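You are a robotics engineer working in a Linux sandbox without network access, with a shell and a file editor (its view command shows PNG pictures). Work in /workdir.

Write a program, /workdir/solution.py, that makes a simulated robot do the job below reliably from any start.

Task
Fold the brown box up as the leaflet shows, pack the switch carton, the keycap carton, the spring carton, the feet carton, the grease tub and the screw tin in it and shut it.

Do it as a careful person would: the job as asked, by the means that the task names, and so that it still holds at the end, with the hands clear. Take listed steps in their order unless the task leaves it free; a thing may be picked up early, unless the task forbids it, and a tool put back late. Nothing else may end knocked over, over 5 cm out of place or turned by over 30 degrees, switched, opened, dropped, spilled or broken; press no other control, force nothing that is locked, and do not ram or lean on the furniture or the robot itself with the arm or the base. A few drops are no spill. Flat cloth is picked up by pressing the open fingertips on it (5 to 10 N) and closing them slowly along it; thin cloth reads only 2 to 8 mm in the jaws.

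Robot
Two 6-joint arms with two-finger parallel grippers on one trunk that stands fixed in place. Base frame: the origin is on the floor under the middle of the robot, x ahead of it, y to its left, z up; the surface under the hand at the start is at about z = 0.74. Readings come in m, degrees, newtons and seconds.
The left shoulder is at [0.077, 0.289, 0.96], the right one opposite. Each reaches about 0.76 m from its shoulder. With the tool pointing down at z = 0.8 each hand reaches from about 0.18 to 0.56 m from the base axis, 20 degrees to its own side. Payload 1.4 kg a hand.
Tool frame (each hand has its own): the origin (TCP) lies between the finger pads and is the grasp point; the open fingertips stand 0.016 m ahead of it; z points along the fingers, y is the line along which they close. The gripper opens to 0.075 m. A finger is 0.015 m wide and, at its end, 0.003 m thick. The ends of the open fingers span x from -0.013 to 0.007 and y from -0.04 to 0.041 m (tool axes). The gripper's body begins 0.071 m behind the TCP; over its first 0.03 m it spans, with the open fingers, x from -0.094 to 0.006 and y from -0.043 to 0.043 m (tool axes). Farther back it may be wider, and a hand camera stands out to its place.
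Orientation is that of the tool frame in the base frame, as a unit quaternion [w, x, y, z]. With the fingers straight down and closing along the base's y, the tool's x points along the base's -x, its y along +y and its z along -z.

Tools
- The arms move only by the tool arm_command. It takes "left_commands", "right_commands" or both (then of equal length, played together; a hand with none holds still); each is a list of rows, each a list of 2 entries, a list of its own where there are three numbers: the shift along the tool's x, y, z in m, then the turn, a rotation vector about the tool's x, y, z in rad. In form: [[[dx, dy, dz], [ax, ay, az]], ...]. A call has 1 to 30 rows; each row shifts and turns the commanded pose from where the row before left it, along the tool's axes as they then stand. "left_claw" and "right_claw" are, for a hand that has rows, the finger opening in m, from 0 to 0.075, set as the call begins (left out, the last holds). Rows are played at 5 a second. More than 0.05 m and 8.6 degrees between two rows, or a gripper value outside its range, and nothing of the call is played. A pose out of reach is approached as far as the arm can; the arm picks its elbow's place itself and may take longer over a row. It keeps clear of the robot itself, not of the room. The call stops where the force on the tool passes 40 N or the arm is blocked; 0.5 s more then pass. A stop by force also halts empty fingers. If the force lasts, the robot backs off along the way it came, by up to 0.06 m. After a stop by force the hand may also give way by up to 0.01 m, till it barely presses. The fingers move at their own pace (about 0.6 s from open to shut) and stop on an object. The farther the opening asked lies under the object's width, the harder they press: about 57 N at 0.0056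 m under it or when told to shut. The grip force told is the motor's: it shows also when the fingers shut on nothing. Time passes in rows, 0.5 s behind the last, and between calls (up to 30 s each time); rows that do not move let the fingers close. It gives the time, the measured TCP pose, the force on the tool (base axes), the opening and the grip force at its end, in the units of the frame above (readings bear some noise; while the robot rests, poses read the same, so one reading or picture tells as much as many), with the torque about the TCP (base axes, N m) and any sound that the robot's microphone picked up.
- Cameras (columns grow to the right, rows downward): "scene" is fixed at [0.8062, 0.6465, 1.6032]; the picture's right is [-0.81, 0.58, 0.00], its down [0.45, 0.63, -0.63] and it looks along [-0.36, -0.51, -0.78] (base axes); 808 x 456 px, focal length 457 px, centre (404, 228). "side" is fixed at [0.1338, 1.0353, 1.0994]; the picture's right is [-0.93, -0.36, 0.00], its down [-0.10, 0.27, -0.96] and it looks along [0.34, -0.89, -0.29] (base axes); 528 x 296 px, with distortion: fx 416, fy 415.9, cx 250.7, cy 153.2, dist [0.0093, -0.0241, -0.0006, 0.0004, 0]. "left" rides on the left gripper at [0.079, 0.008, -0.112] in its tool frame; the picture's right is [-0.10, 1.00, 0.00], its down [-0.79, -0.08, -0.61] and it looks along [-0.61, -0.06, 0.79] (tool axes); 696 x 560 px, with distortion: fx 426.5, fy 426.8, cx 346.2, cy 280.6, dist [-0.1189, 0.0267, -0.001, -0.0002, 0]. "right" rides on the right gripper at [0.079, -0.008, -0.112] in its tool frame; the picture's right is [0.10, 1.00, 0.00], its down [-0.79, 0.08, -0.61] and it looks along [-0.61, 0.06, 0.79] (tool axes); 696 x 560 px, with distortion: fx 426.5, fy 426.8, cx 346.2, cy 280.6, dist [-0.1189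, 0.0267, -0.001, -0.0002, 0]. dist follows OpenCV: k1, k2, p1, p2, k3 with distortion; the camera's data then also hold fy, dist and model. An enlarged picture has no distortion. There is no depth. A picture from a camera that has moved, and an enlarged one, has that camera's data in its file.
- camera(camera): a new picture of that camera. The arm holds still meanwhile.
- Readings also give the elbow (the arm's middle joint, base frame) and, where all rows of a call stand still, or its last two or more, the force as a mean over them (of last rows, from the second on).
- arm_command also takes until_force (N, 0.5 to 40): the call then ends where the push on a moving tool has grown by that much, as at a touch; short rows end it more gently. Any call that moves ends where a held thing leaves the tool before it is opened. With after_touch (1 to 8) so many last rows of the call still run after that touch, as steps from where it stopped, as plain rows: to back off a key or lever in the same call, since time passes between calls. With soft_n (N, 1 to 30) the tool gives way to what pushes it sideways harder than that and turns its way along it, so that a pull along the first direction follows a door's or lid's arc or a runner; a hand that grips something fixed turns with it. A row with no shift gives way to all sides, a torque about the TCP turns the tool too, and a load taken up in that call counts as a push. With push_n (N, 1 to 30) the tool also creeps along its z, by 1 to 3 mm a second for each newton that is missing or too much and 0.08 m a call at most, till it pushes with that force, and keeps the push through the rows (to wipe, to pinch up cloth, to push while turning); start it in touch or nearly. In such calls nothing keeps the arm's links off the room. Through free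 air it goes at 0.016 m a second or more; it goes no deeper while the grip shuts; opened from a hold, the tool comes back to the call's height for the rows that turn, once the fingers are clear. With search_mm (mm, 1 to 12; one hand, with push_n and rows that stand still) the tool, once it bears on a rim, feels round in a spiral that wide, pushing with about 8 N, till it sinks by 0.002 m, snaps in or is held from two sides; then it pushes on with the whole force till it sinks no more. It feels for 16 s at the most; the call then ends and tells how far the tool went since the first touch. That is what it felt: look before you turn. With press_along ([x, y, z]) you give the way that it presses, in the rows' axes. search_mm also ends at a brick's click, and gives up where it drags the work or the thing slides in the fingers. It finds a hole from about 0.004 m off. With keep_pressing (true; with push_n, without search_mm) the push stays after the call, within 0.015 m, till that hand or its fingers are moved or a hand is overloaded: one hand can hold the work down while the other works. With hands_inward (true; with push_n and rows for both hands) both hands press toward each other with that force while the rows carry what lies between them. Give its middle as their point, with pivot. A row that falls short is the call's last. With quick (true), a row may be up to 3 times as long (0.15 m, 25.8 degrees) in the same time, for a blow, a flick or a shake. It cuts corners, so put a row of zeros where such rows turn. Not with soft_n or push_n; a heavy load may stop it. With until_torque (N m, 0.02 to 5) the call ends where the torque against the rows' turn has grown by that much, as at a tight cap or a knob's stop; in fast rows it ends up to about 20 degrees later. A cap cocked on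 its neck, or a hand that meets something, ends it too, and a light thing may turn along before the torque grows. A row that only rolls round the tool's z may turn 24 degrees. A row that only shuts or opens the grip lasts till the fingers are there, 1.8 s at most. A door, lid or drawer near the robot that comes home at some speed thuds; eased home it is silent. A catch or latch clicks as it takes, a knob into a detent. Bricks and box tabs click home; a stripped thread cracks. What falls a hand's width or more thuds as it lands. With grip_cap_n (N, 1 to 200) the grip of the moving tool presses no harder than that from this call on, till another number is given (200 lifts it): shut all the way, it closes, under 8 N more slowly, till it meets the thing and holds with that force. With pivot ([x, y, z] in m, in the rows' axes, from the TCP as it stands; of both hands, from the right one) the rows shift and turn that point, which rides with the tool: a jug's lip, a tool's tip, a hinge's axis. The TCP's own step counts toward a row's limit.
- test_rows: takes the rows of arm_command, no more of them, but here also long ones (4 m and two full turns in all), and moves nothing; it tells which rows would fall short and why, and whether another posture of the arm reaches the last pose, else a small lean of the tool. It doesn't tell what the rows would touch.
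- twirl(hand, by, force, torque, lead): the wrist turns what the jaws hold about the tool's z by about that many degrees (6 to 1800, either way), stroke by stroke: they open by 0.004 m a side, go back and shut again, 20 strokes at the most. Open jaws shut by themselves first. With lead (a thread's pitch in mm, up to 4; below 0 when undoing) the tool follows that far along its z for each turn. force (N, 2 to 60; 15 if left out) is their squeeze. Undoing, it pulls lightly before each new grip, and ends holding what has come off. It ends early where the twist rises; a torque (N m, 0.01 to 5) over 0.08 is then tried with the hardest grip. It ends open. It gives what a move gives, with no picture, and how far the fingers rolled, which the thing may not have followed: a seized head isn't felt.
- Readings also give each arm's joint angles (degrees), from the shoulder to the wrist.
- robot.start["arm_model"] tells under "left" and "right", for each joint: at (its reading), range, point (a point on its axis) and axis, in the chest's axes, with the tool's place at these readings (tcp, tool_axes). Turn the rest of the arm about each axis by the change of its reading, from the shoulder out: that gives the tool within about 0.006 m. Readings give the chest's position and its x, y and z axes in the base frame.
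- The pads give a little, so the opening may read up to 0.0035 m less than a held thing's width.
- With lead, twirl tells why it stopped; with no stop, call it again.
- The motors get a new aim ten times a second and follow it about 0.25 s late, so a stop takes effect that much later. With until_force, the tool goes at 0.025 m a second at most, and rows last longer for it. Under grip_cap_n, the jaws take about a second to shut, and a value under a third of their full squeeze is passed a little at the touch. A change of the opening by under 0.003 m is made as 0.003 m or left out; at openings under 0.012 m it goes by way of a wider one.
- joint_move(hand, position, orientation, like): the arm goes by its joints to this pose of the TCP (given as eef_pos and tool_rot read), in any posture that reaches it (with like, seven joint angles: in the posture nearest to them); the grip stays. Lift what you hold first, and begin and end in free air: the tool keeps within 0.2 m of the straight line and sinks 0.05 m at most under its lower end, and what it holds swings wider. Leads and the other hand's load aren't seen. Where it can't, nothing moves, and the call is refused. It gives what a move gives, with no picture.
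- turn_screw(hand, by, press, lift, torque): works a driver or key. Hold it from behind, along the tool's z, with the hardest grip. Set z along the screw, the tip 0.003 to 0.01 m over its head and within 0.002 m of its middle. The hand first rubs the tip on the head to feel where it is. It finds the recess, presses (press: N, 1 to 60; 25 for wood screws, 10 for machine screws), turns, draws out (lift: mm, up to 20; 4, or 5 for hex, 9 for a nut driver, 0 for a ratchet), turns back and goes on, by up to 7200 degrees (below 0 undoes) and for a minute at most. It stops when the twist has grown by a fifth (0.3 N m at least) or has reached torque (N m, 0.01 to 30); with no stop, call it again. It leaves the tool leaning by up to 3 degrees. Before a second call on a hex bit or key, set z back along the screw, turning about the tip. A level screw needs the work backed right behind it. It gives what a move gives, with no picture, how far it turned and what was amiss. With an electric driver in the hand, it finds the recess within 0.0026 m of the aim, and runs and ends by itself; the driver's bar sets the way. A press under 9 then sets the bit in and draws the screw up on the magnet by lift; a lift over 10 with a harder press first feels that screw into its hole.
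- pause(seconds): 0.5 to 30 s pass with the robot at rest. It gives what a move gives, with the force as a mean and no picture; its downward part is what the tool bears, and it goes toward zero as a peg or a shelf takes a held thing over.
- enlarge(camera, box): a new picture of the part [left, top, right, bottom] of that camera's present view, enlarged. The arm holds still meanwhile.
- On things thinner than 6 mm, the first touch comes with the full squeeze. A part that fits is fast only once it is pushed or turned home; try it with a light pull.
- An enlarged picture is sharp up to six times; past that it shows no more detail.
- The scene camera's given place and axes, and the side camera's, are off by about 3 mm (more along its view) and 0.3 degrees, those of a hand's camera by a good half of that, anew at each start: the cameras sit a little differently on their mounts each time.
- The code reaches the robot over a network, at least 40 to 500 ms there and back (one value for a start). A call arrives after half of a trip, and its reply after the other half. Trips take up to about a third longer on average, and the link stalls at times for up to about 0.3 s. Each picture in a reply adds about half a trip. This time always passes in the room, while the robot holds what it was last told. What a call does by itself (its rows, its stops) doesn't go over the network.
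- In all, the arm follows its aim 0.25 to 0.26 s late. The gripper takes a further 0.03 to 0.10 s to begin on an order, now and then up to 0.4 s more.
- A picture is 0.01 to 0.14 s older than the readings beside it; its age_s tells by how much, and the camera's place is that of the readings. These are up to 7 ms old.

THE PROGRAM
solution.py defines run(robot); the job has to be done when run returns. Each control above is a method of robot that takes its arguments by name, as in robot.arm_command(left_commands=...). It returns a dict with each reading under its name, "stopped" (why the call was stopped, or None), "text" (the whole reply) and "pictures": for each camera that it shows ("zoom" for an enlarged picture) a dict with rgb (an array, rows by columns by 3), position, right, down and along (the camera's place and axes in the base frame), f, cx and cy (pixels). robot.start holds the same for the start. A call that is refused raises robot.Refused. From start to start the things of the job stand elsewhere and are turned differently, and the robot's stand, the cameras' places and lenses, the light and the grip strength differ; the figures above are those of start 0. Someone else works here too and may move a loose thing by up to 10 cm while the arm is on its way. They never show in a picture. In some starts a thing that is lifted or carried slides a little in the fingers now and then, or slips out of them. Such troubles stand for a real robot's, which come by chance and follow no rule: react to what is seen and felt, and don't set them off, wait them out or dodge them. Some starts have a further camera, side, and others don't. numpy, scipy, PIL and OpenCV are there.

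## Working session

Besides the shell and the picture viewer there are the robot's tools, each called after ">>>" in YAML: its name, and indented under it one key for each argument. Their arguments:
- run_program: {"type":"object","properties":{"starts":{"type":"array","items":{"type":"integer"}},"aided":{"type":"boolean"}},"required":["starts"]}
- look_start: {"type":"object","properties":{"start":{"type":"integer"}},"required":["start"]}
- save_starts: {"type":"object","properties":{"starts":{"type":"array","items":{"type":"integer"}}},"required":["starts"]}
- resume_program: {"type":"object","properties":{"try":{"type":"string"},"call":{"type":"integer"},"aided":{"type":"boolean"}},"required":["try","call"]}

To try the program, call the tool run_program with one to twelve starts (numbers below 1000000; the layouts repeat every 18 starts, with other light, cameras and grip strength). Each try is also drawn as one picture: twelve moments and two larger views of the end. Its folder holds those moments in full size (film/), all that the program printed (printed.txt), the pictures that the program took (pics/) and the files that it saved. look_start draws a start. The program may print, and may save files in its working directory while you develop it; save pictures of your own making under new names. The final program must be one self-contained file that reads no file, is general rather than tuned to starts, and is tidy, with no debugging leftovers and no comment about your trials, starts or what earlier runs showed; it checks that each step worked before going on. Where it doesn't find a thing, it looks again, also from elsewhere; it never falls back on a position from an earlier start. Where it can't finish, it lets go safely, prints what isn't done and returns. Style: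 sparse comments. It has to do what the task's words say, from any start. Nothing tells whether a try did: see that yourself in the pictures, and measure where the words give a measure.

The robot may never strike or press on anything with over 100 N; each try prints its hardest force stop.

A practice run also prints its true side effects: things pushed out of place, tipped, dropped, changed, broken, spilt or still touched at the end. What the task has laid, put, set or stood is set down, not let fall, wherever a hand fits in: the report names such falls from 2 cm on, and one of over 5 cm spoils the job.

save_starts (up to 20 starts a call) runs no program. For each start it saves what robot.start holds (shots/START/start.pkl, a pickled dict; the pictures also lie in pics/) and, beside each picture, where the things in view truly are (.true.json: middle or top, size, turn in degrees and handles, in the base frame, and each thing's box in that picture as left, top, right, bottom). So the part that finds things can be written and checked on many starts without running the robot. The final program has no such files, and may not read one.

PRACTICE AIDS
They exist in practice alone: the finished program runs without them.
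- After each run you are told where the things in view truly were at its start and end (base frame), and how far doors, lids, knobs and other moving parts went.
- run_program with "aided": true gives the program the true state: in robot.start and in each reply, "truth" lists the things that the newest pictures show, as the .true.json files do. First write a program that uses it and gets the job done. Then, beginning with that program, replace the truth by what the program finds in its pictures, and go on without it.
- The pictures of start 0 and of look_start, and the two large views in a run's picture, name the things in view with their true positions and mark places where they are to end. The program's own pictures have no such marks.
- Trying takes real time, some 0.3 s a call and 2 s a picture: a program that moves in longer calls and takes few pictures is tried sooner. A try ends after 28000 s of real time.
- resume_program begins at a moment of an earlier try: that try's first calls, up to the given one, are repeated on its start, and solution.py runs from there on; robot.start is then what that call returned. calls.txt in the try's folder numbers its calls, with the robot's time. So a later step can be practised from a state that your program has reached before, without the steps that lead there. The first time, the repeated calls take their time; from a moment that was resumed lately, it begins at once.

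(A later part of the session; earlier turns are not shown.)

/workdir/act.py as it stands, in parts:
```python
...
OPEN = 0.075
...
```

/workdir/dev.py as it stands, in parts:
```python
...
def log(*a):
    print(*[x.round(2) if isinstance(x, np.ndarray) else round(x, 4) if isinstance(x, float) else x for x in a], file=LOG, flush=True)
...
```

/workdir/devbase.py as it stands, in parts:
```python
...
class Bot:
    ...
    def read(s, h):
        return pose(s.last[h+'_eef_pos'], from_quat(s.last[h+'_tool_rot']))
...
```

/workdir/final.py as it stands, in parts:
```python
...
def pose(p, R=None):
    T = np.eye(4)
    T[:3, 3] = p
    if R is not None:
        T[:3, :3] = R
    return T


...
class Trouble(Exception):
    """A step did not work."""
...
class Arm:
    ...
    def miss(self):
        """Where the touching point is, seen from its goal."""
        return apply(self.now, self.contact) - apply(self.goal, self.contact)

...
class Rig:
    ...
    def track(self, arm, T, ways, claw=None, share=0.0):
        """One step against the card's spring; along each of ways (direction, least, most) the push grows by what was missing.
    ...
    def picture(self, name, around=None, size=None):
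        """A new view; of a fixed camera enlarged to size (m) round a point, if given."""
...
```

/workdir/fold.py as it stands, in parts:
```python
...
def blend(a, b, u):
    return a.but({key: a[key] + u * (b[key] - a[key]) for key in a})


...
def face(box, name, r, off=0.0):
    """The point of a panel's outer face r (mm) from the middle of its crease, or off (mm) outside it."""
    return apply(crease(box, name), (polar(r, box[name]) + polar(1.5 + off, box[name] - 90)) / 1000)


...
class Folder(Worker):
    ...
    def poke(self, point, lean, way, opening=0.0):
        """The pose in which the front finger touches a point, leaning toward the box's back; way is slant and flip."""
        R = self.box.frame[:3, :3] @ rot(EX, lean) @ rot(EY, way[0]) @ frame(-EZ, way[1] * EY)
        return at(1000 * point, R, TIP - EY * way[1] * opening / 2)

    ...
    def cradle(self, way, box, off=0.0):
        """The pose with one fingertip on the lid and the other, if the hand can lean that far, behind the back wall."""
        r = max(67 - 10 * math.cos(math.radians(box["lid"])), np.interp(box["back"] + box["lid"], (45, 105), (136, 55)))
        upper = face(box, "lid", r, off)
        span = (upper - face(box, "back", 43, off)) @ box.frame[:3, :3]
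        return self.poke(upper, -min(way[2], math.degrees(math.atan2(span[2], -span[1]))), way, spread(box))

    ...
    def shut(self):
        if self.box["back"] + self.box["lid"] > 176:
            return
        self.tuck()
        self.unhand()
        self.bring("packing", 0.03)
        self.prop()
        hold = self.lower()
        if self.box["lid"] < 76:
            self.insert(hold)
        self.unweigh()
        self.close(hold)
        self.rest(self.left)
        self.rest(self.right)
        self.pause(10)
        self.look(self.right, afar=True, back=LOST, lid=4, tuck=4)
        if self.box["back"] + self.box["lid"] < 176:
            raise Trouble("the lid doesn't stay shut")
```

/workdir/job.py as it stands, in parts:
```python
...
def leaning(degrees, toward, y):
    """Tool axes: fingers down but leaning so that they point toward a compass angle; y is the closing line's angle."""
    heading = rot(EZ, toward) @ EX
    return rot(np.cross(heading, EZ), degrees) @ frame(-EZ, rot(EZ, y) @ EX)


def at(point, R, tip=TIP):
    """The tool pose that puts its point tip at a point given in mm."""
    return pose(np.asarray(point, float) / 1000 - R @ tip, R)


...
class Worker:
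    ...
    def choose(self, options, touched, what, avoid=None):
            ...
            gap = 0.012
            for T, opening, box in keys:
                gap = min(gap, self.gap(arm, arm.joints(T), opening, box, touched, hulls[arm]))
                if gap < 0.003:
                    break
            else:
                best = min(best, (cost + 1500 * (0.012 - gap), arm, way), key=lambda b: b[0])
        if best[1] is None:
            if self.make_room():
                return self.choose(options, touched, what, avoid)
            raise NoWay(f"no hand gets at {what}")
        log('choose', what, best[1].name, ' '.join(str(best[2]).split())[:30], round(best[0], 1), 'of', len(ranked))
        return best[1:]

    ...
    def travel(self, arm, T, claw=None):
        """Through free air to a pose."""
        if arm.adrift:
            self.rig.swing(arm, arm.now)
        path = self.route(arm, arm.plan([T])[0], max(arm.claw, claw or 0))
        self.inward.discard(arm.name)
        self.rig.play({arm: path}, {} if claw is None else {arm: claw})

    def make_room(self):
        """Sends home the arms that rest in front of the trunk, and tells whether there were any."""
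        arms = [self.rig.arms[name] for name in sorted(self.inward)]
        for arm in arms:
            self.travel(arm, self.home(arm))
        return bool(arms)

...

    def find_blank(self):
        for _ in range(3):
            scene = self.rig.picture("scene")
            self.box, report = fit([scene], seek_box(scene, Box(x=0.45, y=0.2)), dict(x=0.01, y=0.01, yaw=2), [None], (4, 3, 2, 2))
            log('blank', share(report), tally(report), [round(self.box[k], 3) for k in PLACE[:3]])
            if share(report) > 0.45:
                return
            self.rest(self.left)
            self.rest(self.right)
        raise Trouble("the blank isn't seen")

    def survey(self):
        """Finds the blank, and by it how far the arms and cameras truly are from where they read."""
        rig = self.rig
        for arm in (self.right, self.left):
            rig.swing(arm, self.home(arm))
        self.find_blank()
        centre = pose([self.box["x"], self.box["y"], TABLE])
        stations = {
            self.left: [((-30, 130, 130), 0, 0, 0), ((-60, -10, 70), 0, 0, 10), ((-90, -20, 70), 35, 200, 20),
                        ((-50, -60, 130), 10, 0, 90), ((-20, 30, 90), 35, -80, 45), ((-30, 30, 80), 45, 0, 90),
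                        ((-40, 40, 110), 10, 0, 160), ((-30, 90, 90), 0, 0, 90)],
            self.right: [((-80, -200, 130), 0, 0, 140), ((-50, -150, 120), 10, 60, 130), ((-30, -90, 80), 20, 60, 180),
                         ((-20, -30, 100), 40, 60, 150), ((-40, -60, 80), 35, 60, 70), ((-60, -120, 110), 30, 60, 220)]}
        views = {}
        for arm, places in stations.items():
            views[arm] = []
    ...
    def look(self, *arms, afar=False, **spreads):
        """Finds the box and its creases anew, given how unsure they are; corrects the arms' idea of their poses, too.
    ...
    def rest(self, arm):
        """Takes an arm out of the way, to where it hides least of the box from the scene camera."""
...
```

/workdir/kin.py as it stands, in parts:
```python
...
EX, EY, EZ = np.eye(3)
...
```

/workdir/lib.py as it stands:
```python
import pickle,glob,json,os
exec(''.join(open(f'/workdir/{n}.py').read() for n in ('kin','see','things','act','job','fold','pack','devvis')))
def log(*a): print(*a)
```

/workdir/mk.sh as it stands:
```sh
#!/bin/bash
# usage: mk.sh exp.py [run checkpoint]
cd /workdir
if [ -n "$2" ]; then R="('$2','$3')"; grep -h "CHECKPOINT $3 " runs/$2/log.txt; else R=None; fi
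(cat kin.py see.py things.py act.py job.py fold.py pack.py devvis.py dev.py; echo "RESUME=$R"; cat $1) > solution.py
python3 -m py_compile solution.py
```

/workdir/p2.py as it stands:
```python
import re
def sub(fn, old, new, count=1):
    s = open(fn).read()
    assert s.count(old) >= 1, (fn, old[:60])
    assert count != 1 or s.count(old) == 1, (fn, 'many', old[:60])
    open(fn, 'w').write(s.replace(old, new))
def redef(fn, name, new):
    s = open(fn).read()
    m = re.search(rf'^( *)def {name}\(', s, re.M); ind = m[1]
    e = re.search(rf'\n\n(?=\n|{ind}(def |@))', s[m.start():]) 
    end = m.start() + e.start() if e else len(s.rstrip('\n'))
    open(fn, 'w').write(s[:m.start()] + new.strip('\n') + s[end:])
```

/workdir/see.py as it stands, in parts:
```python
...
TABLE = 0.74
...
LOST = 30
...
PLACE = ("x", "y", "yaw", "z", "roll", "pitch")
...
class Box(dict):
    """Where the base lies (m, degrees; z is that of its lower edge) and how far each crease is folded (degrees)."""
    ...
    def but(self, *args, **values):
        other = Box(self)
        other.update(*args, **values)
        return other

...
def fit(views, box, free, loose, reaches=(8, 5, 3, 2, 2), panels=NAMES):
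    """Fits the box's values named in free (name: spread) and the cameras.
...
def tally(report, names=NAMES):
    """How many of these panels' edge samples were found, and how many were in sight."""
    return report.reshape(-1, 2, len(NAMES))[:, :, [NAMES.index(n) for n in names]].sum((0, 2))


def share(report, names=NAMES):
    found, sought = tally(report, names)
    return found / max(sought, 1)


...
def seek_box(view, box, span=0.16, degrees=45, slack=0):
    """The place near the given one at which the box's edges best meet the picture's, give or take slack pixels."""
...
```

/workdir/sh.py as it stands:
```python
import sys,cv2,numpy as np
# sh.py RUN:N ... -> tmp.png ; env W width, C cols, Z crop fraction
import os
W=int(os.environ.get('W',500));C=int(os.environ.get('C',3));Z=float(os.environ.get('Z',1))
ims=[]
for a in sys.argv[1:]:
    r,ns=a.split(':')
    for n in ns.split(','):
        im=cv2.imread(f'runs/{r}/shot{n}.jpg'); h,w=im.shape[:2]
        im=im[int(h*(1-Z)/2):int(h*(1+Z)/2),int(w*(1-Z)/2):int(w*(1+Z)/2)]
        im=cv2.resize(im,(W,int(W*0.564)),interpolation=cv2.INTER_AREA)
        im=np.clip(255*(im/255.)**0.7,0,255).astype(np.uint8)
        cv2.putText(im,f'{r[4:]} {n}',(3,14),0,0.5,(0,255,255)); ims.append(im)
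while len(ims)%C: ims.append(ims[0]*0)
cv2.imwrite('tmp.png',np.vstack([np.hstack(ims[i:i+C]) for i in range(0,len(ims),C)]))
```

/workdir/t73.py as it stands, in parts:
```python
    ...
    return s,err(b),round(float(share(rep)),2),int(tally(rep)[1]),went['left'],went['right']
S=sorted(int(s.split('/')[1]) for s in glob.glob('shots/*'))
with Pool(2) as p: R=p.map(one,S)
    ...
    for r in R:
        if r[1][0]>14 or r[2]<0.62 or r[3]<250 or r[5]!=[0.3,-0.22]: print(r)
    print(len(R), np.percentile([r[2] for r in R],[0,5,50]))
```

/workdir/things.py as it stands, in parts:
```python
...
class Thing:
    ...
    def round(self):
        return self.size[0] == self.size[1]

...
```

```bash
cd /workdir && python3 - <<'E'
from p2 import *
redef('job.py','find_blank','''    def find_blank(self):
        """Finds the blank in the scene picture; where that fails, the left hand's camera first tells about where it lies."""
        guess, reach = Box(x=0.45, y=0.2), (0.16, 45)
        for y in (None, 130, 220):
            if y:
                self.travel(self.left, at((320, y, 960), leaning(0, 0, 90)), OPEN)
                self.box = guess = seek_box(self.rig.picture("left"), Box(x=0.45, y=0.2), slack=3)
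                reach = (0.045, 8)
            self.rest(self.left)
            self.rest(self.right)
            scene = self.rig.picture("scene")
            box, report = fit([scene], seek_box(scene, guess, *reach), dict(x=0.01, y=0.01, yaw=2), [None], (4, 3, 2, 2))
            log('blank', share(report), tally(report), [round(box[k], 3) for k in PLACE[:3]])
            if share(report) > 0.45 and tally(report)[0] > 60:
                self.box = box
                return
        raise Trouble("the blank isn't seen")
''')
sub('job.py','''        centre = pose([self.box["x"], self.box["y"], TABLE])
        stations''','''        self.make_room()
        centre = pose([self.box["x"], self.box["y"], TABLE])
        stations''')
E
sed -n 222,246p job.py; cat lg2.sh; ./lg2.sh 092_start49 'CHECKPOINT 12' 75 210
```

```text
    def pause(self, seconds):
        self.rig.call("pause", seconds=seconds)

    # ------------------------------------------------------------ looking

    def find_blank(self):
        """Finds the blank in the scene picture; where that fails, the left hand's camera first tells about where it lies."""
        guess, reach = Box(x=0.45, y=0.2), (0.16, 45)
        for y in (None, 130, 220):
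            if y:
                self.travel(self.left, at((320, y, 960), leaning(0, 0, 90)), OPEN)
                self.box = guess = seek_box(self.rig.picture("left"), Box(x=0.45, y=0.2), slack=3)
                reach = (0.045, 8)
            self.rest(self.left)
            self.rest(self.right)
            scene = self.rig.picture("scene")
            box, report = fit([scene], seek_box(scene, guess, *reach), dict(x=0.01, y=0.01, yaw=2), [None], (4, 3, 2, 2))
            log('blank', share(report), tally(report), [round(box[k], 3) for k in PLACE[:3]])
            if share(report) > 0.45 and tally(report)[0] > 60:
                self.box = box
                return
        raise Trouble("the blank isn't seen")

    def survey(self):
#!/bin/bash
# lg2.sh run from-regex lines cols
sed -n "/$2/,\$p" runs/$1/log.txt | sed -E 's/np\.(float|int)64//g; s/ [nf][bf]e=(8[89]|9[01])//g; s/\[\{.*\) ([-0-9.]+ of)/ \1/; s/ +/ /g; s/ tilt 0//; s/ push \[ ?-?0\. -?0\. -?0\. ?\]//' | grep -v -E '^ ?(File|~|\^|experiment|job.work|step\(\)|Traceback)' | cut -c1-${4:-170} | head -${3:-50}
CHECKPOINT 12 call 752
choose the foot of the box right (0, 1, 40) 2.3 of 17
look 755 0.72/161 0.41/121 [0.9 0.4 3.3] err -1.3 -1.1 -0.5 rim=82/87 inner=98/92
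choose the lid's back left (-20, 1, 66) -2.5 of 8
[27] lower 23 | x 0.3839 y 0.1079 yaw -3.4 z 0.744 tilt 1 front=90 inner=92 rim=87 back=84 lid=42
 left tip [-0. 67.3 72.8] lag [-0. -0.7 -0.9] push [ 0. -1.7 1.6] F [-0.4 3.3 -0.9] open 68.4 grip 0.5
choose the tuck right (0, 1) -7.5 of 5
[28] tucking | x 0.3836 y 0.1089 yaw -3.0 z 0.741 tuck=124 lid=63 back=87 rim=87 inner=92 front=90
 right tip [ -0.5 -50.8 95.1] lag [-0.5 0.4 -0.1] push [ 0. 3.3 -0.2] F [-0.9 -4.3 0.2] open 0.0 grip 15.4
 left tip [-0.2 54.7 66.1] lag [-0.2 -1.1 0.6] push [-0. -3. -0.3] F [-1.1 3.3 0.2] open 68.1 grip 1.0
[29] tucking | x 0.3841 y 0.1041 yaw -3.5 z 0.741 rim=87 tuck=115 inner=92 front=90 lid=70 back=90
 right tip [ -1.8 -67.3 54.9] lag [-1.8 -0.3 -2.9] push [-0. 1.9 0. ] F [-0.4 -1.1 -1.9] open 0.0 grip 15.3
 left tip [ 1. 45.8 61.9] lag [ 1. -4.4 4.7] push [-0. -1.7 -5.2] F [-1.9 3.8 6.8] open 68.1 grip 0.1
[30] tucking | x 0.3841 y 0.1039 yaw -3.5 z 0.741 rim=87 tuck=115 inner=92 front=90 lid=71 back=90
 right tip [ -2.3 -67.7 53.9] lag [-2.3 -0.6 -3.9] push [0. 2. 0.] F [ 0. -0.5 -1.3] open 0.0 grip 15.3
 left tip [ 0.7 45.9 61.4] lag [ 0.7 -4.3 4.2] push [-0. -1.8 -7.1] F [-1.1 2.7 7.3] open 68.1 grip 0.0
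 left tip [ 0.4 41.8 59.2] lag [ 0.4 -6.2 10.3] push [ 0. 0. -10.] F [-4.1 5.4 18.2] open 68.1 grip 0.1
choose a place to look from right [[-0.5987 -0.7915 0.1228 0.3 ] -8.6 of 366
look 877 0.36/217 0.28/311 [1.1 0.4 2.2] err -1.4 13.0 -0.7 back=74/51 lid=25/47 tuck=85/68
TROUBLE shutting the box the box doesn't look as expected
[31] trouble | x 0.3726 y 0.0962 yaw -0.4 z 0.741 near wing=88 tuck=68 lid=47 near=89 back=51 far wing=94
 left tip [-164.6 38.3 232.6] lag [ 1. -0.5 -0.4] F [0.4 0.8 0.2] open 68.1 grip 0.0
 right tip [ -58.1 -323.2 247.6] lag [-1.2 -1. -0.7] F [ 0.8 0.7 -0.2] open 0.0 grip 15.2
choose a place to look from left [[-0.3536 0.866 0.3536 0.27 ] 3.5 of 351
choose a place to look from right [[-0.5987 -0.7915 0.1228 0.3 ] -8.6 of 365
astray ['lid'] [264. 660.] [197.87 597. ]
look 890 0.31/213 0.49/155 0.42/292 [-0.8 0.3 -0.5] err -3.3 -4.3 -0.3 rim=82/87 back=41/51 lid=70/47 tuck=61/68
choose the front panel left ((22, 0, 0, -1), 0.0, [{'x': n -7.5 of 96
astray ['back', 'lid', 'tuck'] [107.06 280. ] [105.95 268. ]
look 894 0.34/205 0.50/75 [ 0.8 0.2 -1.4] err -3.5 -1.7 -0.4 rim=82/87 inner=98/92
 left tip [ -1.1 -79.1 18.2] lag [-1.1 -1.1 -3.8] F [ 0.8 -0.6 1.8] open 8.6 grip 49.1
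 left tip [ -0.5 -79.5 18.6] lag [-0.5 -1.5 -0.4] push [0.4 1. 1.5] F [ 0.7 -2. -1.4] open 8.6 grip 49.9
astray ['back', 'lid'] [140.26 331. ] [182.2 338. ]
look 910 0.51/220 0.60/118 [ 0.5 -1.1 -0.8] err -3.0 -2.5 -0.6 rim=82/86 inner=98/93
choose the foot of the box right (0, 1, 50) -6.9 of 16
astray ['tuck'] [185.71 339. ] [211.39 339. ]
look 914 0.68/227 0.52/112 [ 0.4 -0.5 3. ] err -3.2 -2.2 -0.7 rim=82/86 inner=98/93
choose the lid's back left (0, 1, 66) -5.8 of 13
[32] lower 23 | x 0.3818 y 0.1051 yaw -3.3 z 0.742 front=90 inner=93 rim=86 lid=53 back=83
 left tip [-1. 62. 70.2] lag [-1. 0.2 -0.2] push [ 0. -0.6 0.9] F [ 1.3 2.3 -0.8] open 67.9 grip 0.4
choose the tuck right (0, 1) -7.5 of 5
[33] tucking | x 0.3820 y 0.1048 yaw -2.9 z 0.741 tuck=121 lid=64 back=85 rim=86 inner=93 front=90
 right tip [ -2.2 -50.8 94.3] lag [-2.2 0.4 -1. ] push [0. 1.9 0. ] F [-0.6 -2.9 0.4] open 0.0 grip 38.3
 left tip [-2.3 54.9 66. ] lag [-2.3 -0.9 0.5] push [ 0. -1.7 0.8] F [-0.6 1.9 0.1] open 67.6 grip 0.5
[34] tucking | x 0.3822 y 0.1043 yaw -3.0 z 0.741 rim=86 tuck=108 inner=93 front=90 lid=73 back=87
 right tip [ -2.7 -67.2 55.2] lag [-2.7 -0.2 -2.6] push [0. 1.2 0. ] F [ 1. -0.6 -0.4] open 0.0 grip 38.8
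 left tip [-1.7 49.6 61.4] lag [-1.7 -0.6 4.2] push [-0. -1.1 -4.3] F [-0.6 2.2 4.3] open 67.6 grip 0.0
[35] tucking | x 0.3822 y 0.1043 yaw -3.0 z 0.741 rim=86 tuck=108 inner=93 front=90 lid=73 back=88
 right tip [ -2.8 -67.6 54.8] lag [-2.8 -0.6 -3. ] push [-0. 1.3 0. ] F [ 0.6 -1.2 -0.4] open 0.0 grip 38.4
 left tip [-1.6 49.6 61.2] lag [-1.6 -0.6 4. ] push [-0. -1.2 -6.4] F [-1.7 2.1 4.4] open 67.6 grip 0.1
 left tip [-2.2 48.1 57. ] lag [-2.2 0. 8.1] push [ 0. 0. -10.] F [-1.2 3.5 13.8] open 67.6 grip 0.0
choose a place to look from right [[-0.5987 -0.7915 0.1228 0.3 ] -8.2 of 366
astray ['tuck'] [213.43 536. ] [263.7 550. ]
look 1036 0.51/237 0.45/313 [ 0.8 -0.1 2. ] err -0.8 -9.5 -0.5 back=48/52 lid=53/51 tuck=112/60
TROUBLE shutting the box the lid doesn't stay shut
[36] trouble | x 0.3771 y 0.1016 yaw -2.1 z 0.741 near wing=88 tuck=60 lid=51 near=89 back=52 rim=86
 left tip [-160.9 61.2 231.7] lag [-1.7 0.4 -1.3] F [ 0.6 -1. 0.9] open 67.6 grip 0.0
 right tip [ -62.1 -301.5 248.7] lag [-2.8 -0.5 -0.6] F [2. 0.6 0.5] open 0.0 grip 38.7
choose a place to look from left [[-0.2531 0.8884 0.383 0.27 ] 6.9 of 347
choose a place to look from right [[-0.1228 -0.9848 0.1228 0.3 ] -2.5 of 366
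look 1049 0.42/206 0.40/148 0.38/248 [-1.2 0.5 -0.1] err -2.5 -3.7 -1.1 back=47/? lid=57/51 tuck=52/60
choose the front panel left ((22, 0, 0, -1), 0.0, [{'x': n -7.5 of 100
astray ['back', 'lid'] [128.33 226. ] [145.31 265. ]
look 1053 0.50/162 0.74/64 [ 0.2 -1.2 -0.8] err -3.5 -1.6 -0.5 inner=98/93 tuck=52/60
 left tip [ -1.6 -77.5 20.3] lag [-1.6 0.5 -1.7] F [-1. -0.8 2.8] open 8.6 grip 50.2
 left tip [ -0.7 -79.8 20.2] lag [-0.7 -1.8 0.4] push [0.3 0.9 1.5] F [ 0.7 -1.9 1.2] open 8.6 grip 49.9
look 1069 0.56/163 0.47/127 [ 1.3 -0.7 -1.2] err -1.7 -1.3 -0.5 
choose the foot of the box right (0, 1, 50) -6.9 of 17
look 1073 0.50/178 0.37/110 [ 0.9 -0.3 3.1] err -2.3 -2.0 -0.9 
choose the lid's back left (0, 1, 66) -6.6 of 13
[37] lower 23 | x 0.3828 y 0.1051 yaw -3.3 z 0.741 front=90 inner=94 rim=85 back=84 lid=63
 left tip [-1.2 56.9 64.4] lag [-1.2 -0.3 -2.3] push [ 0. -0.5 0.2] F [ 1.7 1.5 -0.1] open 67.6 grip 0.3
choose the tuck right (0, 1) -7.5 of 5
[38] tucking | x 0.3830 y 0.1042 yaw -2.9 z 0.741 tuck=121 lid=65 back=84 rim=85 inner=94 front=90
 right tip [ -1.2 -51. 94.6] lag [-1.2 0.2 -0.7] push [-0. 2.4 0. ] F [-0.7 -3. 1.2] open 0.0 grip 38.6
```

>>> save_starts:
  starts: [51]

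```text
shots/51: start.pkl, pics/000_scene.true.json, pics/000_right.true.json, pics/000_left.true.json, pics/000_side.true.json
```

```bash
cd /workdir && sed -n 598,688p fold.py; Z=0.8 python3 sh.py 092_start49:27,28,29,30,31,33,34,35,36
```

```text
    def poke(self, point, lean, way, opening=0.0):
        """The pose in which the front finger touches a point, leaning toward the box's back; way is slant and flip."""
        R = self.box.frame[:3, :3] @ rot(EX, lean) @ rot(EY, way[0]) @ frame(-EZ, way[1] * EY)
        return at(1000 * point, R, TIP - EY * way[1] * opening / 2)

    def prop(self):
        """The right hand plants its shut fingers on the table against the front, so that the box can't slide that way."""
        arm = self.right

        def tool(way, off):
            return self.poke(apply(self.box.frame, np.array([0, -86 - off, off - 1.5]) / 1000), way[2], way)

        options = [(0.1 * abs(way[0]) + 0.3 * abs(way[2] - 50), arm, way, [(tool(way, off), 0, self.box) for off in (35, 2)])
                   for way in itertools.product((0, 15, -15, 30, -30), (1, -1), (40, 50, 58))]
        way = self.choose(options, ["table", "base", "front"] + ["board"] * self.attempt, "the foot of the box")[1]
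        arm.contact = TIP
        self.approach(arm, lambda: (tool(way, 35), 0.0))
        self.rig.move(arm, tool(way, 6), tool(way, 0), step=0.008)
        self.rig.press(arm, -9 * EZ, 4)
        self.weight = arm

    def cradle(self, way, box, off=0.0):
        """The pose with one fingertip on the lid and the other, if the hand can lean that far, behind the back wall."""
        r = max(67 - 10 * math.cos(math.radians(box["lid"])), np.interp(box["back"] + box["lid"], (45, 105), (136, 55)))
        upper = face(box, "lid", r, off)
        span = (upper - face(box, "back", 43, off)) @ box.frame[:3, :3]
        return self.poke(upper, -min(way[2], math.degrees(math.atan2(span[2], -span[1]))), way, spread(box))

    def lower(self):
        """The left hand rights the back wall, then leads the wings in between the sides."""
        rig, arm, loose = self.rig, self.left, self.box
        corners = [loose] + [loose.but(back=max(back, loose["back"]), lid=max(lid, loose["lid"]))
                             for back, lid in ((68, 48), (90, 32), (90, 32), (90, 61), (90, 61))]
        states = [blend(a, b, (i + 1) / n) for a, b, n in zip(corners, corners[1:], (12, 8, 4, 11, 2)) for i in range(n)]
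        options = [(0.2 * abs(way[0]) + 0.5 * abs(way[2] - 66), arm, way,
                    [(self.cradle(way, loose, 15), spread(loose), loose)]
                    + [(self.cradle(way, box), spread(box), box) for box in states[::4] + [loose.but(back=90, lid=90, tuck=90)]])
                   for way in itertools.product((0, 10, -10, 20, -20, 30, -30), (1, -1), (56, 60, 66))]
        way = self.choose(options, ("back", "lid", "tuck"), "the lid's back")[1]
        arm.contact = TIP
        self.travel(arm, self.cradle(way, loose, 15), spread(loose))
        rig.move(arm, self.cradle(way, loose), step=0.008)
        for i, box in enumerate(states):
            rig.track(arm, self.cradle(way, box, 1), [(-loose.frame[:3, 1], 0, np.interp(box["lid"], (50, 61), (4, 1.5))), (EZ, -5, 3)], spread(box))
            if i in (23,): snap(self, f'lower {i}', (0, 50, 60), 0.3); state(self, arm)
        self.box = states[-1]
        return way

    def insert(self, hold):
        """A right fingertip folds the tuck and guides it while the left hand lowers it in behind the inner wall."""
        rig, left, right = self.rig, self.left, self.right
        self.unweigh()
        folded, entered = self.box.but(lid=61, tuck=124), self.box.but(lid=78, tuck=108)

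        def tool(way, box, off=0.0):
            return self.poke(face(box, "tuck", np.interp(box["lid"], (68, 78), (32, 27)), off), 45, way)

        options = [(0.1 * abs(way[0]), right, way, [(tool(way, self.box, 25), 0, self.box)] + [(tool(way, box), 0, box) for box in (folded, entered)])
                   for way in itertools.product((0, 10, -10, 20, -20), (1, -1))]
        way = self.choose(options, ("tuck", "lid", "rim", "inner", "front"), "the tuck")[1]
        self.travel(right, tool(way, self.box, 25), 0.0)
        inward = self.box.frame[:3, 1]
        rig.move(right, tool(way, self.box, 4), step=0.006)
        for a, b, n in ((self.box, folded, 12), (folded, folded, 2), (folded, entered, 9), (entered, entered, 2)):
            for u in np.arange(1, n + 1) / n:
                box = blend(a, b, u)
                rig.track(right, tool(way, box), [(inward, 0, 6), (EZ, -3, 0)])
                rig.track(left, self.cradle(hold, box, 2), [(inward, -7, -0.9 * inward @ right.push), (EZ, -9, 2)])
            if a is not self.box: snap(self, 'tucking', (0, -40, 60), 0.25); state(self, right); state(self, left)
            if inward @ right.miss < -0.011:
                raise Trouble("the tuck doesn't go in")
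        if left.miss[2] > 0.006:
            raise Trouble("the lid doesn't follow the tuck")
        self.box = entered
        rig.play({right: [right.goal] * 4}, pushes={right: 0 * EZ, left: left.push * EZ})
        self.withdraw(right, 0.025)

    def close(self, hold):
        """The left hand presses the lid level."""
        rig, arm = self.rig, self.left
        for lid in np.linspace(self.box["lid"], 90, 9):
            rig.track(arm, self.cradle(hold, self.box.but(lid=lid)), [(EZ, -10, 2)])
        state(self, arm)
        if arm.miss[2] > 0.012:
            raise Trouble("the lid doesn't go down")
        self.box.update(lid=90, tuck=90)
        self.pause(15)
        rig.press(arm, 0 * EZ, 4)
        self.withdraw(arm)

    def shut(self):
```

View /workdir/tmp.png

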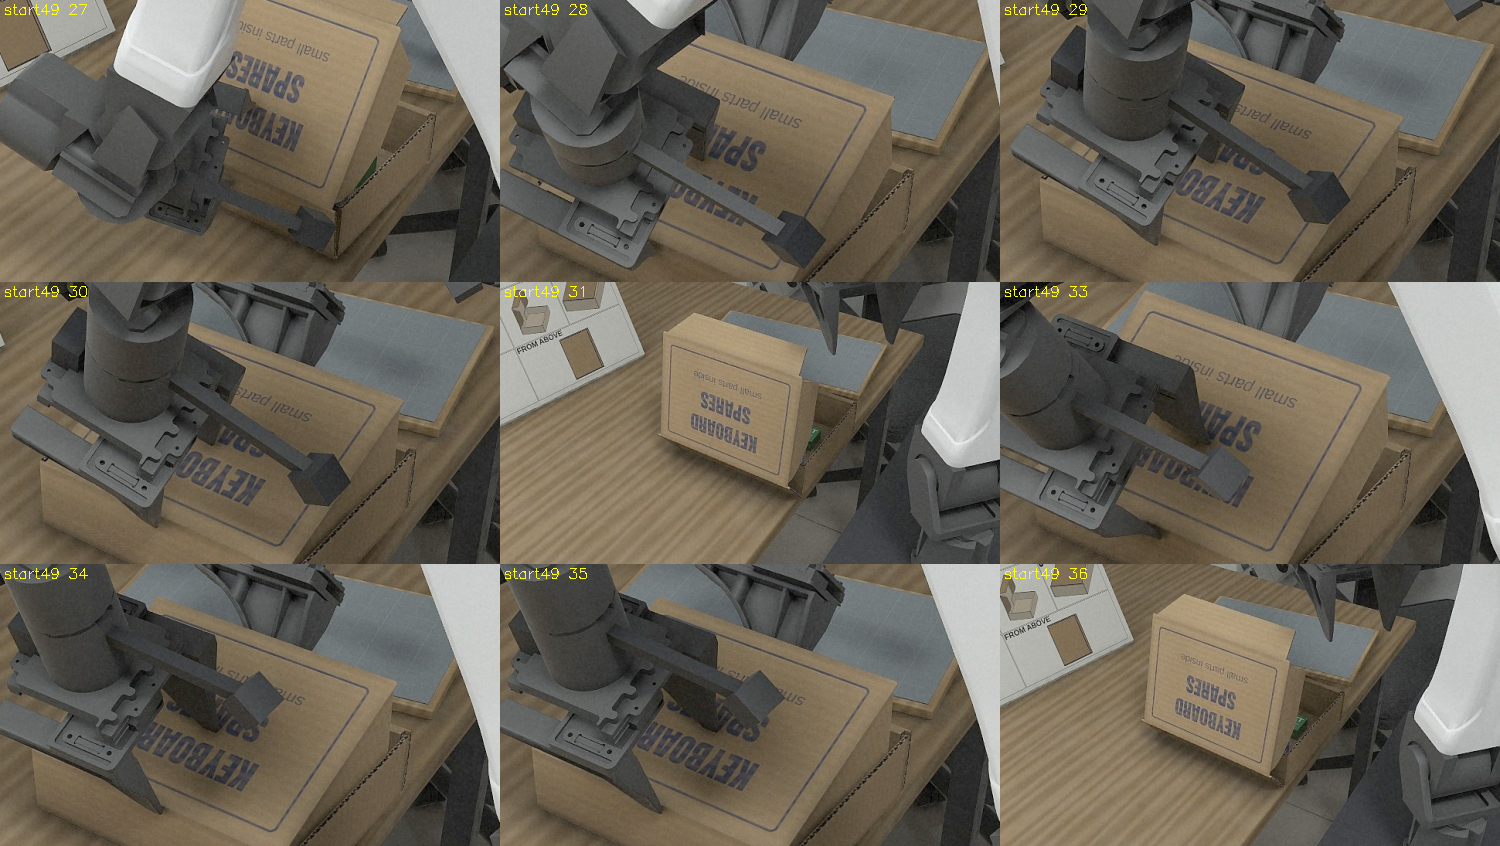

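```bash
cd /workdir && grep -n "def track" -A22 act.py; grep -n "def face" -A14 fold.py; grep -n "def spread" -A6 fold.py; grep -n '"tuck"\|"lid"' see.py | head; cat strict.py; sed -n 108,125p dev.py; for r in 092_start47 092_start50 087_start35 087_start36 087_start37 086_start33 086_start34; do grep -A2 "tucking" runs/$r/log.txt | tail -3 | sed -E 's/np\.(float|int)64//g; s/ +/ /g' | cut -c1-120; done
```

```text
269:    def track(self, arm, T, ways, claw=None, share=0.0):
270-        """One step against the card's spring; along each of ways (direction, least, most) the push grows by what was missing.
271-
272-        The other hand pushes back with a share of that."""
273-        push = sum(way * np.clip(way @ arm.push + 0.6 * arm.missing(way), least, most) for way, least, most in ways)
274-        other, pushes = self.arms[OTHER[arm.name]], {arm: push}
275-        if share:
276-            pushes[other] = np.r_[-share * push[:2], other.push[2]]
277-        self.play({arm: [T]}, {} if claw is None else {arm: claw}, pushes)
278-
279-    def grip(self, arm, claw, rows=3, **options):
280-        self.send({arm: [arm.told] * rows}, {arm: claw}, **options)
281-
282-    def settle(self, arm, within=0.0008, tries=4):
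283-        """In free air: works off what the joints' friction has left."""
284-        for _ in range(tries):
285-            if np.linalg.norm(arm.miss) < within:
286-                break
287-            miss = arm.want - arm.q
288-            way = np.sign(miss) * (np.abs(miss) > 0.001)
289-            held = (arm.lead + miss) * way
290-            arm.lead = np.where(way == 0, arm.lead, way * np.maximum(held, 0.6 * arm.lag()))
291-            self.send({arm: [arm.aim()] * 2}, {})
49:def face(box, name, r, off=0.0):
50-    """The point of a panel's outer face r (mm) from the middle of its crease, or off (mm) outside it."""
51-    return apply(crease(box, name), (polar(r, box[name]) + polar(1.5 + off, box[name] - 90)) / 1000)
52-
53-
54-class Grasp:
55-    """A hand's hold on a panel by its faces: r from the crease, along it, slanting toward its end."""
56-
57-    def __init__(self, name, r, along, slant, flip, inset=0.0):
58-        self.name, self.r, self.along, self.slant, self.flip, self.inset = name, r, along, slant, flip, inset
59-
60-    def __repr__(self):
61-        return str((self.r, self.along, self.slant, self.flip))
62-
63-    def tool(self, box, back=0.0, aside=0.0):
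44:def spread(box):
45-    """How wide the jaws that cradle the lid can be, with the lower finger above the table."""
46-    return 0.004 * round(np.interp(box["back"] + box["lid"], (22, 42), (8, 17)))
47-
48-
49-def face(box, name, r, off=0.0):
50-    """The point of a panel's outer face r (mm) from the middle of its crease, or off (mm) outside it."""
25:        "lid": ("back", (0, 134.5), (1, 0), mirrored([(97, 134.5), (97, 287.7)])),
26:        "tuck": ("lid", (0, 287.7), (1, 0), mirrored([(91.5, 287.7), (81, 331)])),
36:        panels[name + " wing"] = ("lid", (s * 97, 0), (0, -s), side(
def experiment(job):
    global STRICT
    STRICT=True
    job.work()
    snap(job,"end",size=0.4)
def fine(job, label):
    snap(job, label, (0, -72, 30), 0.28)
    t = {t['name'][10:]: t['now'] for t in getattr(job.rig, 'truth', None) or [] if 'now' in t}
    try: f, r, i = t['front wall'], t['wall top'], t['inner wall']
    except KeyError: return
    a = np.radians(np.cumsum([f, r, i])); L = np.array([53, 7, 54])
    log(f'      f {f} r {r} i {i}  tab y {-81.5 - L @ np.cos(a):.2f} z {L @ np.sin(a):.2f} open {1000 * job.right.opening:.1f} grip', job.rig.reply['right_grasp_force'], 'clicks', job.rig.clicks)
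[28] tucking | x 0.3944 y 0.1051 yaw -3.3 z 0.741 tilt 0 tuck=118 rim=88 inner=91 front=90 back=90 lid=76 nbe=90 nfe=90
 right tip [ -1.3 -67.3 56.2] lag [-1.3 -0.3 -1.6] push [ 0. 2.9 -0.3] F [-0.6 -1.7 -1.3] open 0.0 grip 0.1
 left tip [ 0.2 45.5 59.4] lag [ 0.2 -4.7 2.3] push [-0. -2.6 -6. ] F [-0.6 3.4 5. ] open 67.5 grip 0.1
[30] tucking | x 0.3827 y 0.1079 yaw -4.5 z 0.741 tilt 0 rim=88 tuck=101 inner=91 front=90 back=87 lid=83 nfe=90 nbe=89
 right tip [ -1.8 -67.3 57. ] lag [-1.8 -0.3 -0.9] push [-0. 1.7 -0.2] F [ 0. -1.4 0.5] open 0.0 grip 0.0
 left tip [-3.8 51.1 57.5] lag [-3.8 0.9 0.3] push [-0. -2.2 -3.4] F [-0.5 2.8 2. ] open 67.6 grip 0.0
[24] tucking | x 0.3911 y 0.0937 yaw -5.0 z 0.741 tilt 0 tuck=127 rim=84 inner=95 front=90 back=90 lid=76 nbe=90 nfe=90
 right tip [ -1.5 -67.4 55.4] lag [-1.5 -0.4 -2.4] push [-0. 3.1 -0.6] F [-0.4 -1.4 0.1] open 0.0 grip 0.0
 left tip [-1.7 40.7 59.7] lag [-1.7 -9.6 2.6] push [-0. -2.8 -6.2] F [-0.3 2.3 3.4] open 68.2 grip 0.6
[26] tucking | x 0.3858 y 0.0948 yaw -5.8 z 0.741 tilt 0 rim=87 tuck=105 inner=93 front=90 back=87 lid=82 nfe=90 nbe=89
 right tip [ -0.6 -67.5 55. ] lag [-0.6 -0.4 -2.8] push [-0. 1.2 0. ] F [ 0. -1.6 0.3] open 0.0 grip 0.0
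 left tip [-0.7 50.5 57.4] lag [-0.7 0.3 0.2] push [-0. -1.1 -3.5] F [-0.3 1.4 2.1] open 67.6 grip 0.0
[24] tucking | x 0.3834 y 0.1061 yaw -3.3 z 0.741 tilt 0 tuck=121 rim=87 inner=92 front=90 back=90 lid=77 ffe=90 nbe=90
 right tip [ -0.6 -66.9 55.1] lag [-0.6 0.1 -2.7] push [-0. 2.3 -0.1] F [-0.1 -1.5 -1.1] open 0.4 grip 0.0
 left tip [-0.2 46.9 60.4] lag [-0.2 -3.3 3.3] push [-0. -2.1 -8.1] F [1.1 0.9 6.4] open 68.6 grip 0.6
[26] tucking | x 0.3907 y 0.1071 yaw -3.9 z 0.741 tilt 0 rim=88 tuck=120 inner=92 front=90 back=90 lid=79 nbe=90 nfe=90
 right tip [ -0. -67.5 55.5] lag [-0. -0.5 -2.3] push [0. 3.2 0. ] F [ 0.1 -2.7 -2. ] open 0.0 grip 0.1
 left tip [-1.2 46.3 59.5] lag [-1.2 -3.9 2.4] push [ 0. -2.9 -6.6] F [1.3 2.3 4.8] open 68.3 grip 0.0
[29] tucking | x 0.3896 y 0.1011 yaw -3.7 z 0.741 tilt 0 tuck=103 rim=89 inner=91 front=90 back=87 lid=82 ffe=90 nbe=89
 right tip [ 0.9 -67.9 56.2] lag [ 0.9 -0.9 -1.6] push [0. 1.9 0. ] F [-1.4 -2.1 0.5] open 0.0 grip 14.6
 left tip [-1.4 50.2 57.1] lag [-1.4 -0. -0. ] push [-0. -1.7 -3.8] F [-0.9 1.5 0.7] open 68.1 grip 0.1
```

```bash
cd /workdir && sed -n 318,398p see.py; sed -n 505,590p fold.py; grep -n "def doubt" -A8 fold.py
```

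```text
    return report[:, 0].sum() - 0.45 * report[:, 1].sum()


def best_fit(views, boxes, free, loose, reaches, panels=NAMES):
    """Of the fits begun at each of these boxes, the one whose edges show best; later ones must be clearly better."""
    starts, best = [view.T for view in views], None
    for box in boxes:
        for view, T in zip(views, starts):
            view.T = T
        box, report = fit(views, box, free, loose, reaches, panels)
        if best is None or merit(report) > merit(best[1]) + 1.5:
            best = box, report, [view.T for view in views]
    for view, T in zip(views, best[2]):
        view.T = T
    return best[:2]


def offspring(name):
    return [other for other in NAMES if name in lineage(other)]


def likely(views, box, name, shown):
    """Of all the states that a crease and those in a row with it can have, the few that suit the pictures best."""
    if name == "front":
        rims = {b: np.interp(b, (0, 140, 180), (0, 36, 82)) for b in range(0, 181, 5)}
        boxes = [box.but(front=a, rim=rim, inner=b - rim) for a in range(0, 91, 3) for b, rim in rims.items() if b <= 20 + 2 * a]
    elif name == "back":
        boxes = [box.but(back=a, lid=b) for a in range(0, 91, 5) for b in range(0, 91, 4)]
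    else:
        boxes = [box.but({name: a}) for a in range(-16, 105, 4)]
    scores = np.zeros(len(boxes))
    for view in views:
        maps = edge_maps(view, 4)
        maps = np.maximum(maps, 0.8 * np.roll(maps, 6, 0))
        for i, box in enumerate(boxes):
            uv, out = seen_edges(view, box, view.T, shown)[2:]
            single = np.unique(uv // 7, axis=0, return_index=True)[1]
            scores[i] += 0.4 * len(single) - map_score(view, maps, uv[single], out[single])
    return [boxes[i] for i in np.argsort(scores)[:12]]


def fit_folds(views, box, free, loose):
    """Fits the box; a crease whose spread in free is 8 degrees or more is sought over three times that, from LOST on everywhere."""
    unsure = [name for name in NAMES if free.get(name, 0) >= 8]
    starts = [view.T for view in views]
    for i, name in enumerate(unsure):
        later = [other for other in unsure[i + 1:] if free[name] >= LOST or other not in offspring(name)]
        shown = [panel for panel in NAMES if not set(later) & set(lineage(panel))]
        boxes = [box.but({name: box[name] + by}) for by in sorted(np.arange(-3, 3.1, 0.75) * free[name], key=abs)]
        box = best_fit(views, boxes if free[name] < LOST else [box] + likely(views, box, name, shown),
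                       {key: min(spread, 4) for key, spread in free.items() if key in PLACE or key in shown}, loose, (12, 7, 4, 2), shown)[0]
        for view, T in zip(views, starts):
            view.T = T
    return fit(views, box, {key: min(spread, 4) for key, spread in free.items()}, loose, (12, 8, 5, 3, 2, 2))


def refit(views, box, free, loose):
    """Fits the box. Creases whose panels don't show are sought more widely, and moved if more edges are found so."""
    def attempt(free):
        for view, T in zip(views, starts):
            view.T = T
        return *fit_folds(views, box, free, loose), [view.T for view in views]

    starts = [view.T for view in views]
    best = attempt(free)
    astray = {name: 10 for name in NAMES if free.get(name, 8) < 8
              and tally(best[1], offspring(name))[1] > 12 and share(best[1], offspring(name)) < 0.35}
    if astray:
        other = attempt(dict(free, **astray))
        log('astray', list(astray), tally(best[1]), tally(other[1]))
        if tally(other[1])[0] > tally(best[1])[0] + 10 and merit(other[1]) > merit(best[1]):
            best = other
    for view, T in zip(views, best[2]):
        view.T = T
    return best[:2]


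def lineage(name):
    return [name] + lineage(PANELS[name][0]) if name else []



    def wall(self):
        """Makes the double front wall."""
        rig = self.rig
        if slope(self.box) < 255:
            self.front()
            self.hold(self.left, "roll")
            rig.clicks = 0
            self.roll()
            self.release(self.left)
            self.rest(self.left)
            save(self, 'rolled')  # dev
        elif rig.clicks < 2 and self.attempt < 5:
            self.box.update(WALLED)
            self.pinch(wall_grasps("front"), [(0, [self.box])], arms=[self.right])
        if self.holds:
            self.clamp()
            self.seat()
            self.rest(self.right)
            self.rest(self.left)
            if rig.clicks < 2:
                raise Trouble("the tabs haven't clicked into their slots")
        self.box.update(WALLED)
        self.locked.update(WALLED)
        self.look()

    def back(self):
        """The right hand tips the box by its front wall, so that the left can take the flat lid by its tuck and raise it."""
        left, right = self.left, self.right
        if self.box["back"] + self.box["lid"] > 38:
            return
        self.hold(right, "roll", 2)
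        flat = self.box
        self.steer([right], tipped(flat, -16), degrees=2)
        self.look(roll=3, pitch=2, z=0.002, back=3, lid=3, tuck=3)
        flat = flat.but({key: self.box[key] for key in ("x", "y", "yaw")})
        grasps = [(0.1 * abs(slant) + 0.05 * abs(along), Grasp("tuck", 24, along, slant, flip))
                  for along in (0, -25, 25, -50, 50) for slant in (0, 15, -15, 30, -30, 45, -45) for flip in (1, -1)]
        plans = [(90 - to, [flat.but(back=35, lid=8, tuck=6), flat.but(back=to, lid=12, tuck=8), flat.but(back=42, lid=to - 22, tuck=4)])
                 for to in (88, 82, 76)]
        avoid = right.hull([right.goal, self.holds[right].tool(flat)])
        half, up, bowed = self.pinch(grasps, plans, (10, 17, 24, 31), [left], avoid=avoid)[1]
        self.steer([left, right], half, {right: -10 * EZ, left: half.panels()["back"][:3, :3] @ (0, 1.5, 0.8)})
        self.steer([left], up, {left: up.panels()["back"][:3, :3] @ (0, 2, 0.7)})
        self.pause(14)
        snap(self, 'back up', (0, 100, 50), 0.5); state(self, left); state(self, right)
        self.steer([left], bowed, {left: bowed.panels()["lid"][:3, :3] @ (0, -3, 0.8)})
        self.pause(14)
        self.steer([left], up.but(back=34, lid=27, tuck=2), {left: 0 * EZ})
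        self.release(left)
        self.rest(left)
        self.look(left, afar=True, back=8, lid=8, tuck=4)
        if self.box["back"] + self.box["lid"] < 38:
            raise Trouble("the lid won't stay up")

    def wings(self):
        for name in ("near wing", "far wing"):
            if name not in self.locked:
                self.hold(self.right, name)
                top = np.sign(crease(self.box, name)[:3, 1] @ self.box.panels()["lid"][:3, 1])
                grasps = [(0.3 * abs(slant - 75), Grasp(name, 36, 62 * top, -slant * top, top)) for slant in range(65, 101, 5)]
                self.bend(name, grasps, 86, (160, 155, 150), (0, 15, 30, 38, 45), dict(tuck=-30), also=("lid", "tuck"))
                self.rest(self.left)

    def tuck(self):
        """Bends the tuck only so far that it will still press on the inner wall and keep the lid shut."""
        if self.box["tuck"] > 50:
            return
        self.hold(self.right, "near wing")
        loose = self.box
        grasps = [(0.1 * abs(slant) + 0.05 * abs(along), Grasp("tuck", 24, along, slant, flip))
                  for along in (0, -25, 25) for slant in (0, 15, -15, 30, -30) for flip in (1, -1)]
        plans = [(0.3 * (35 - slope + less), [loose.but(back=slope - 10, lid=10, tuck=114), bent(loose, "lid", -less).but(tuck=66)])
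                 for slope in (35, 27, 20, 14) for less in (0, 12, 24)]
        arm, (low, free) = self.pinch(grasps, plans, (0, 10, 20), [self.left])
        self.steer([arm], low, degrees=3)
        snap(self, 'tuck', (0, 150, 50), 0.5); state(self, arm)
        self.pause(14)
        self.steer([arm], free, degrees=4)
        self.release(arm)
        self.rest(arm)
        self.look(arm, afar=True, back=8, lid=8, tuck=8)
        if self.box["tuck"] < 50:
            raise Trouble("the tuck won't stay folded")

    def unhand(self):
152:    def doubt(self, name, degrees):
153-        return {} if name in self.locked else {name: degrees}
154-
155-    def grips(self, arm):
156-        return arm.opening > 0.001 and self.rig.reply[arm.name + "_grasp_force"] > 0.8
157-
158-    def pinch(self, grasps, plans, aheads=(0,), arms=None, spots=None, avoid=None, also=()):
159-        """Takes a panel by its faces, so that one of the plans (cost, states of the box) can follow.
160-
```

```bash
cd /workdir && cp fold.py fold_v3.py && python3 - <<'E'
from p2 import *
sub('fold.py','''        folded, entered = self.box.but(lid=61, tuck=124), self.box.but(lid=78, tuck=108)

        def tool(way, box, off=0.0):
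            return self.poke(face(box, "tuck", np.interp(box["lid"], (68, 78), (32, 27)), off), 45, way)
''','''        folded, entered, deep = (self.box.but(lid=lid, tuck=tuck) for lid, tuck in ((61, 124), (78, 108), (83, 103)))

        def tool(way, box, off=0.0):
            return self.poke(face(box, "tuck", np.interp(box["lid"], (61, 66, 78), (31, 26, 24)), off), 45, way)
''')
sub('fold.py','''((self.box, folded, 12), (folded, folded, 2), (folded, entered, 9), (entered, entered, 2)):
            for u in np.arange(1, n + 1) / n:
                box = blend(a, b, u)
                rig.track(right, tool(way, box), [(inward, 0, 6), (EZ, -3, 0)])
                rig.track(left, self.cradle(hold, box, 2), [(inward, -7, -0.9 * inward @ right.push), (EZ, -9, 2)])
''','''((self.box, folded, 12), (folded, folded, 2), (folded, deep, 11), (deep, deep, 3)):
            for u in np.arange(1, n + 1) / n:
                box = blend(a, b, u)
                rig.track(left, self.cradle(hold, box, 2), [(inward, -7, -0.9 * inward @ right.push), (EZ, -11, 2)])
                # The fingertip goes down no faster than the lid does, or it would slip under the tuck's edge.
                lid = box["lid"] - math.degrees(max(left.miss[2], 0) / 0.065)
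                box = blend(folded, entered, np.clip((lid - 61) / 17, 0, 1)) if b is deep else box
                rig.track(right, tool(way, box), [(inward, 0, 7), (EZ, -3, 0)])
                log('  step', round(lid), (1000 * left.miss).round(1), left.push.round(1), (1000 * right.miss).round(1), right.push.round(1))
''')
sub('fold.py','''        if left.miss[2] > 0.006:
            raise Trouble("the lid doesn't follow the tuck")
        self.box = entered
''','''        if left.miss[2] > 0.008:
            raise Trouble("the lid doesn't follow the tuck")
        self.box = deep
''')
sub('fold.py','''        self.look(self.right, afar=True, back=LOST, lid=4, tuck=4)
        if self.box["back"] + self.box["lid"] < 176:
            raise Trouble("the lid doesn't stay shut")''','''        sprung = self.box.but(back=50, lid=50, tuck=62)
        with contextlib.suppress(Trouble):
            self.look(self.right, afar=True, back=LOST, lid=4, tuck=4)
            if self.box["back"] + self.box["lid"] > 176:
                return
        self.box = sprung
        raise Trouble("the lid doesn't stay shut")''')
E
./mk.sh strict.py 092_start49 12; python3 - <<'E'
import re
s=open('/workdir/t73.py').read().replace("S=sorted(int(s.split('/')[1]) for s in glob.glob('shots/*'))","S=[51]").replace("if r[1][0]>14","if 1 or r[1][0]>14")
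open('/workdir/t74.py','w').write(s)
E
python3 t74.py scene
```

```text
CHECKPOINT 12 call 752
(51, (9, 0), 0.87, 171, [0.27, 0.42], [0.31, -0.54])
1 [0.87 0.87 0.87]
```

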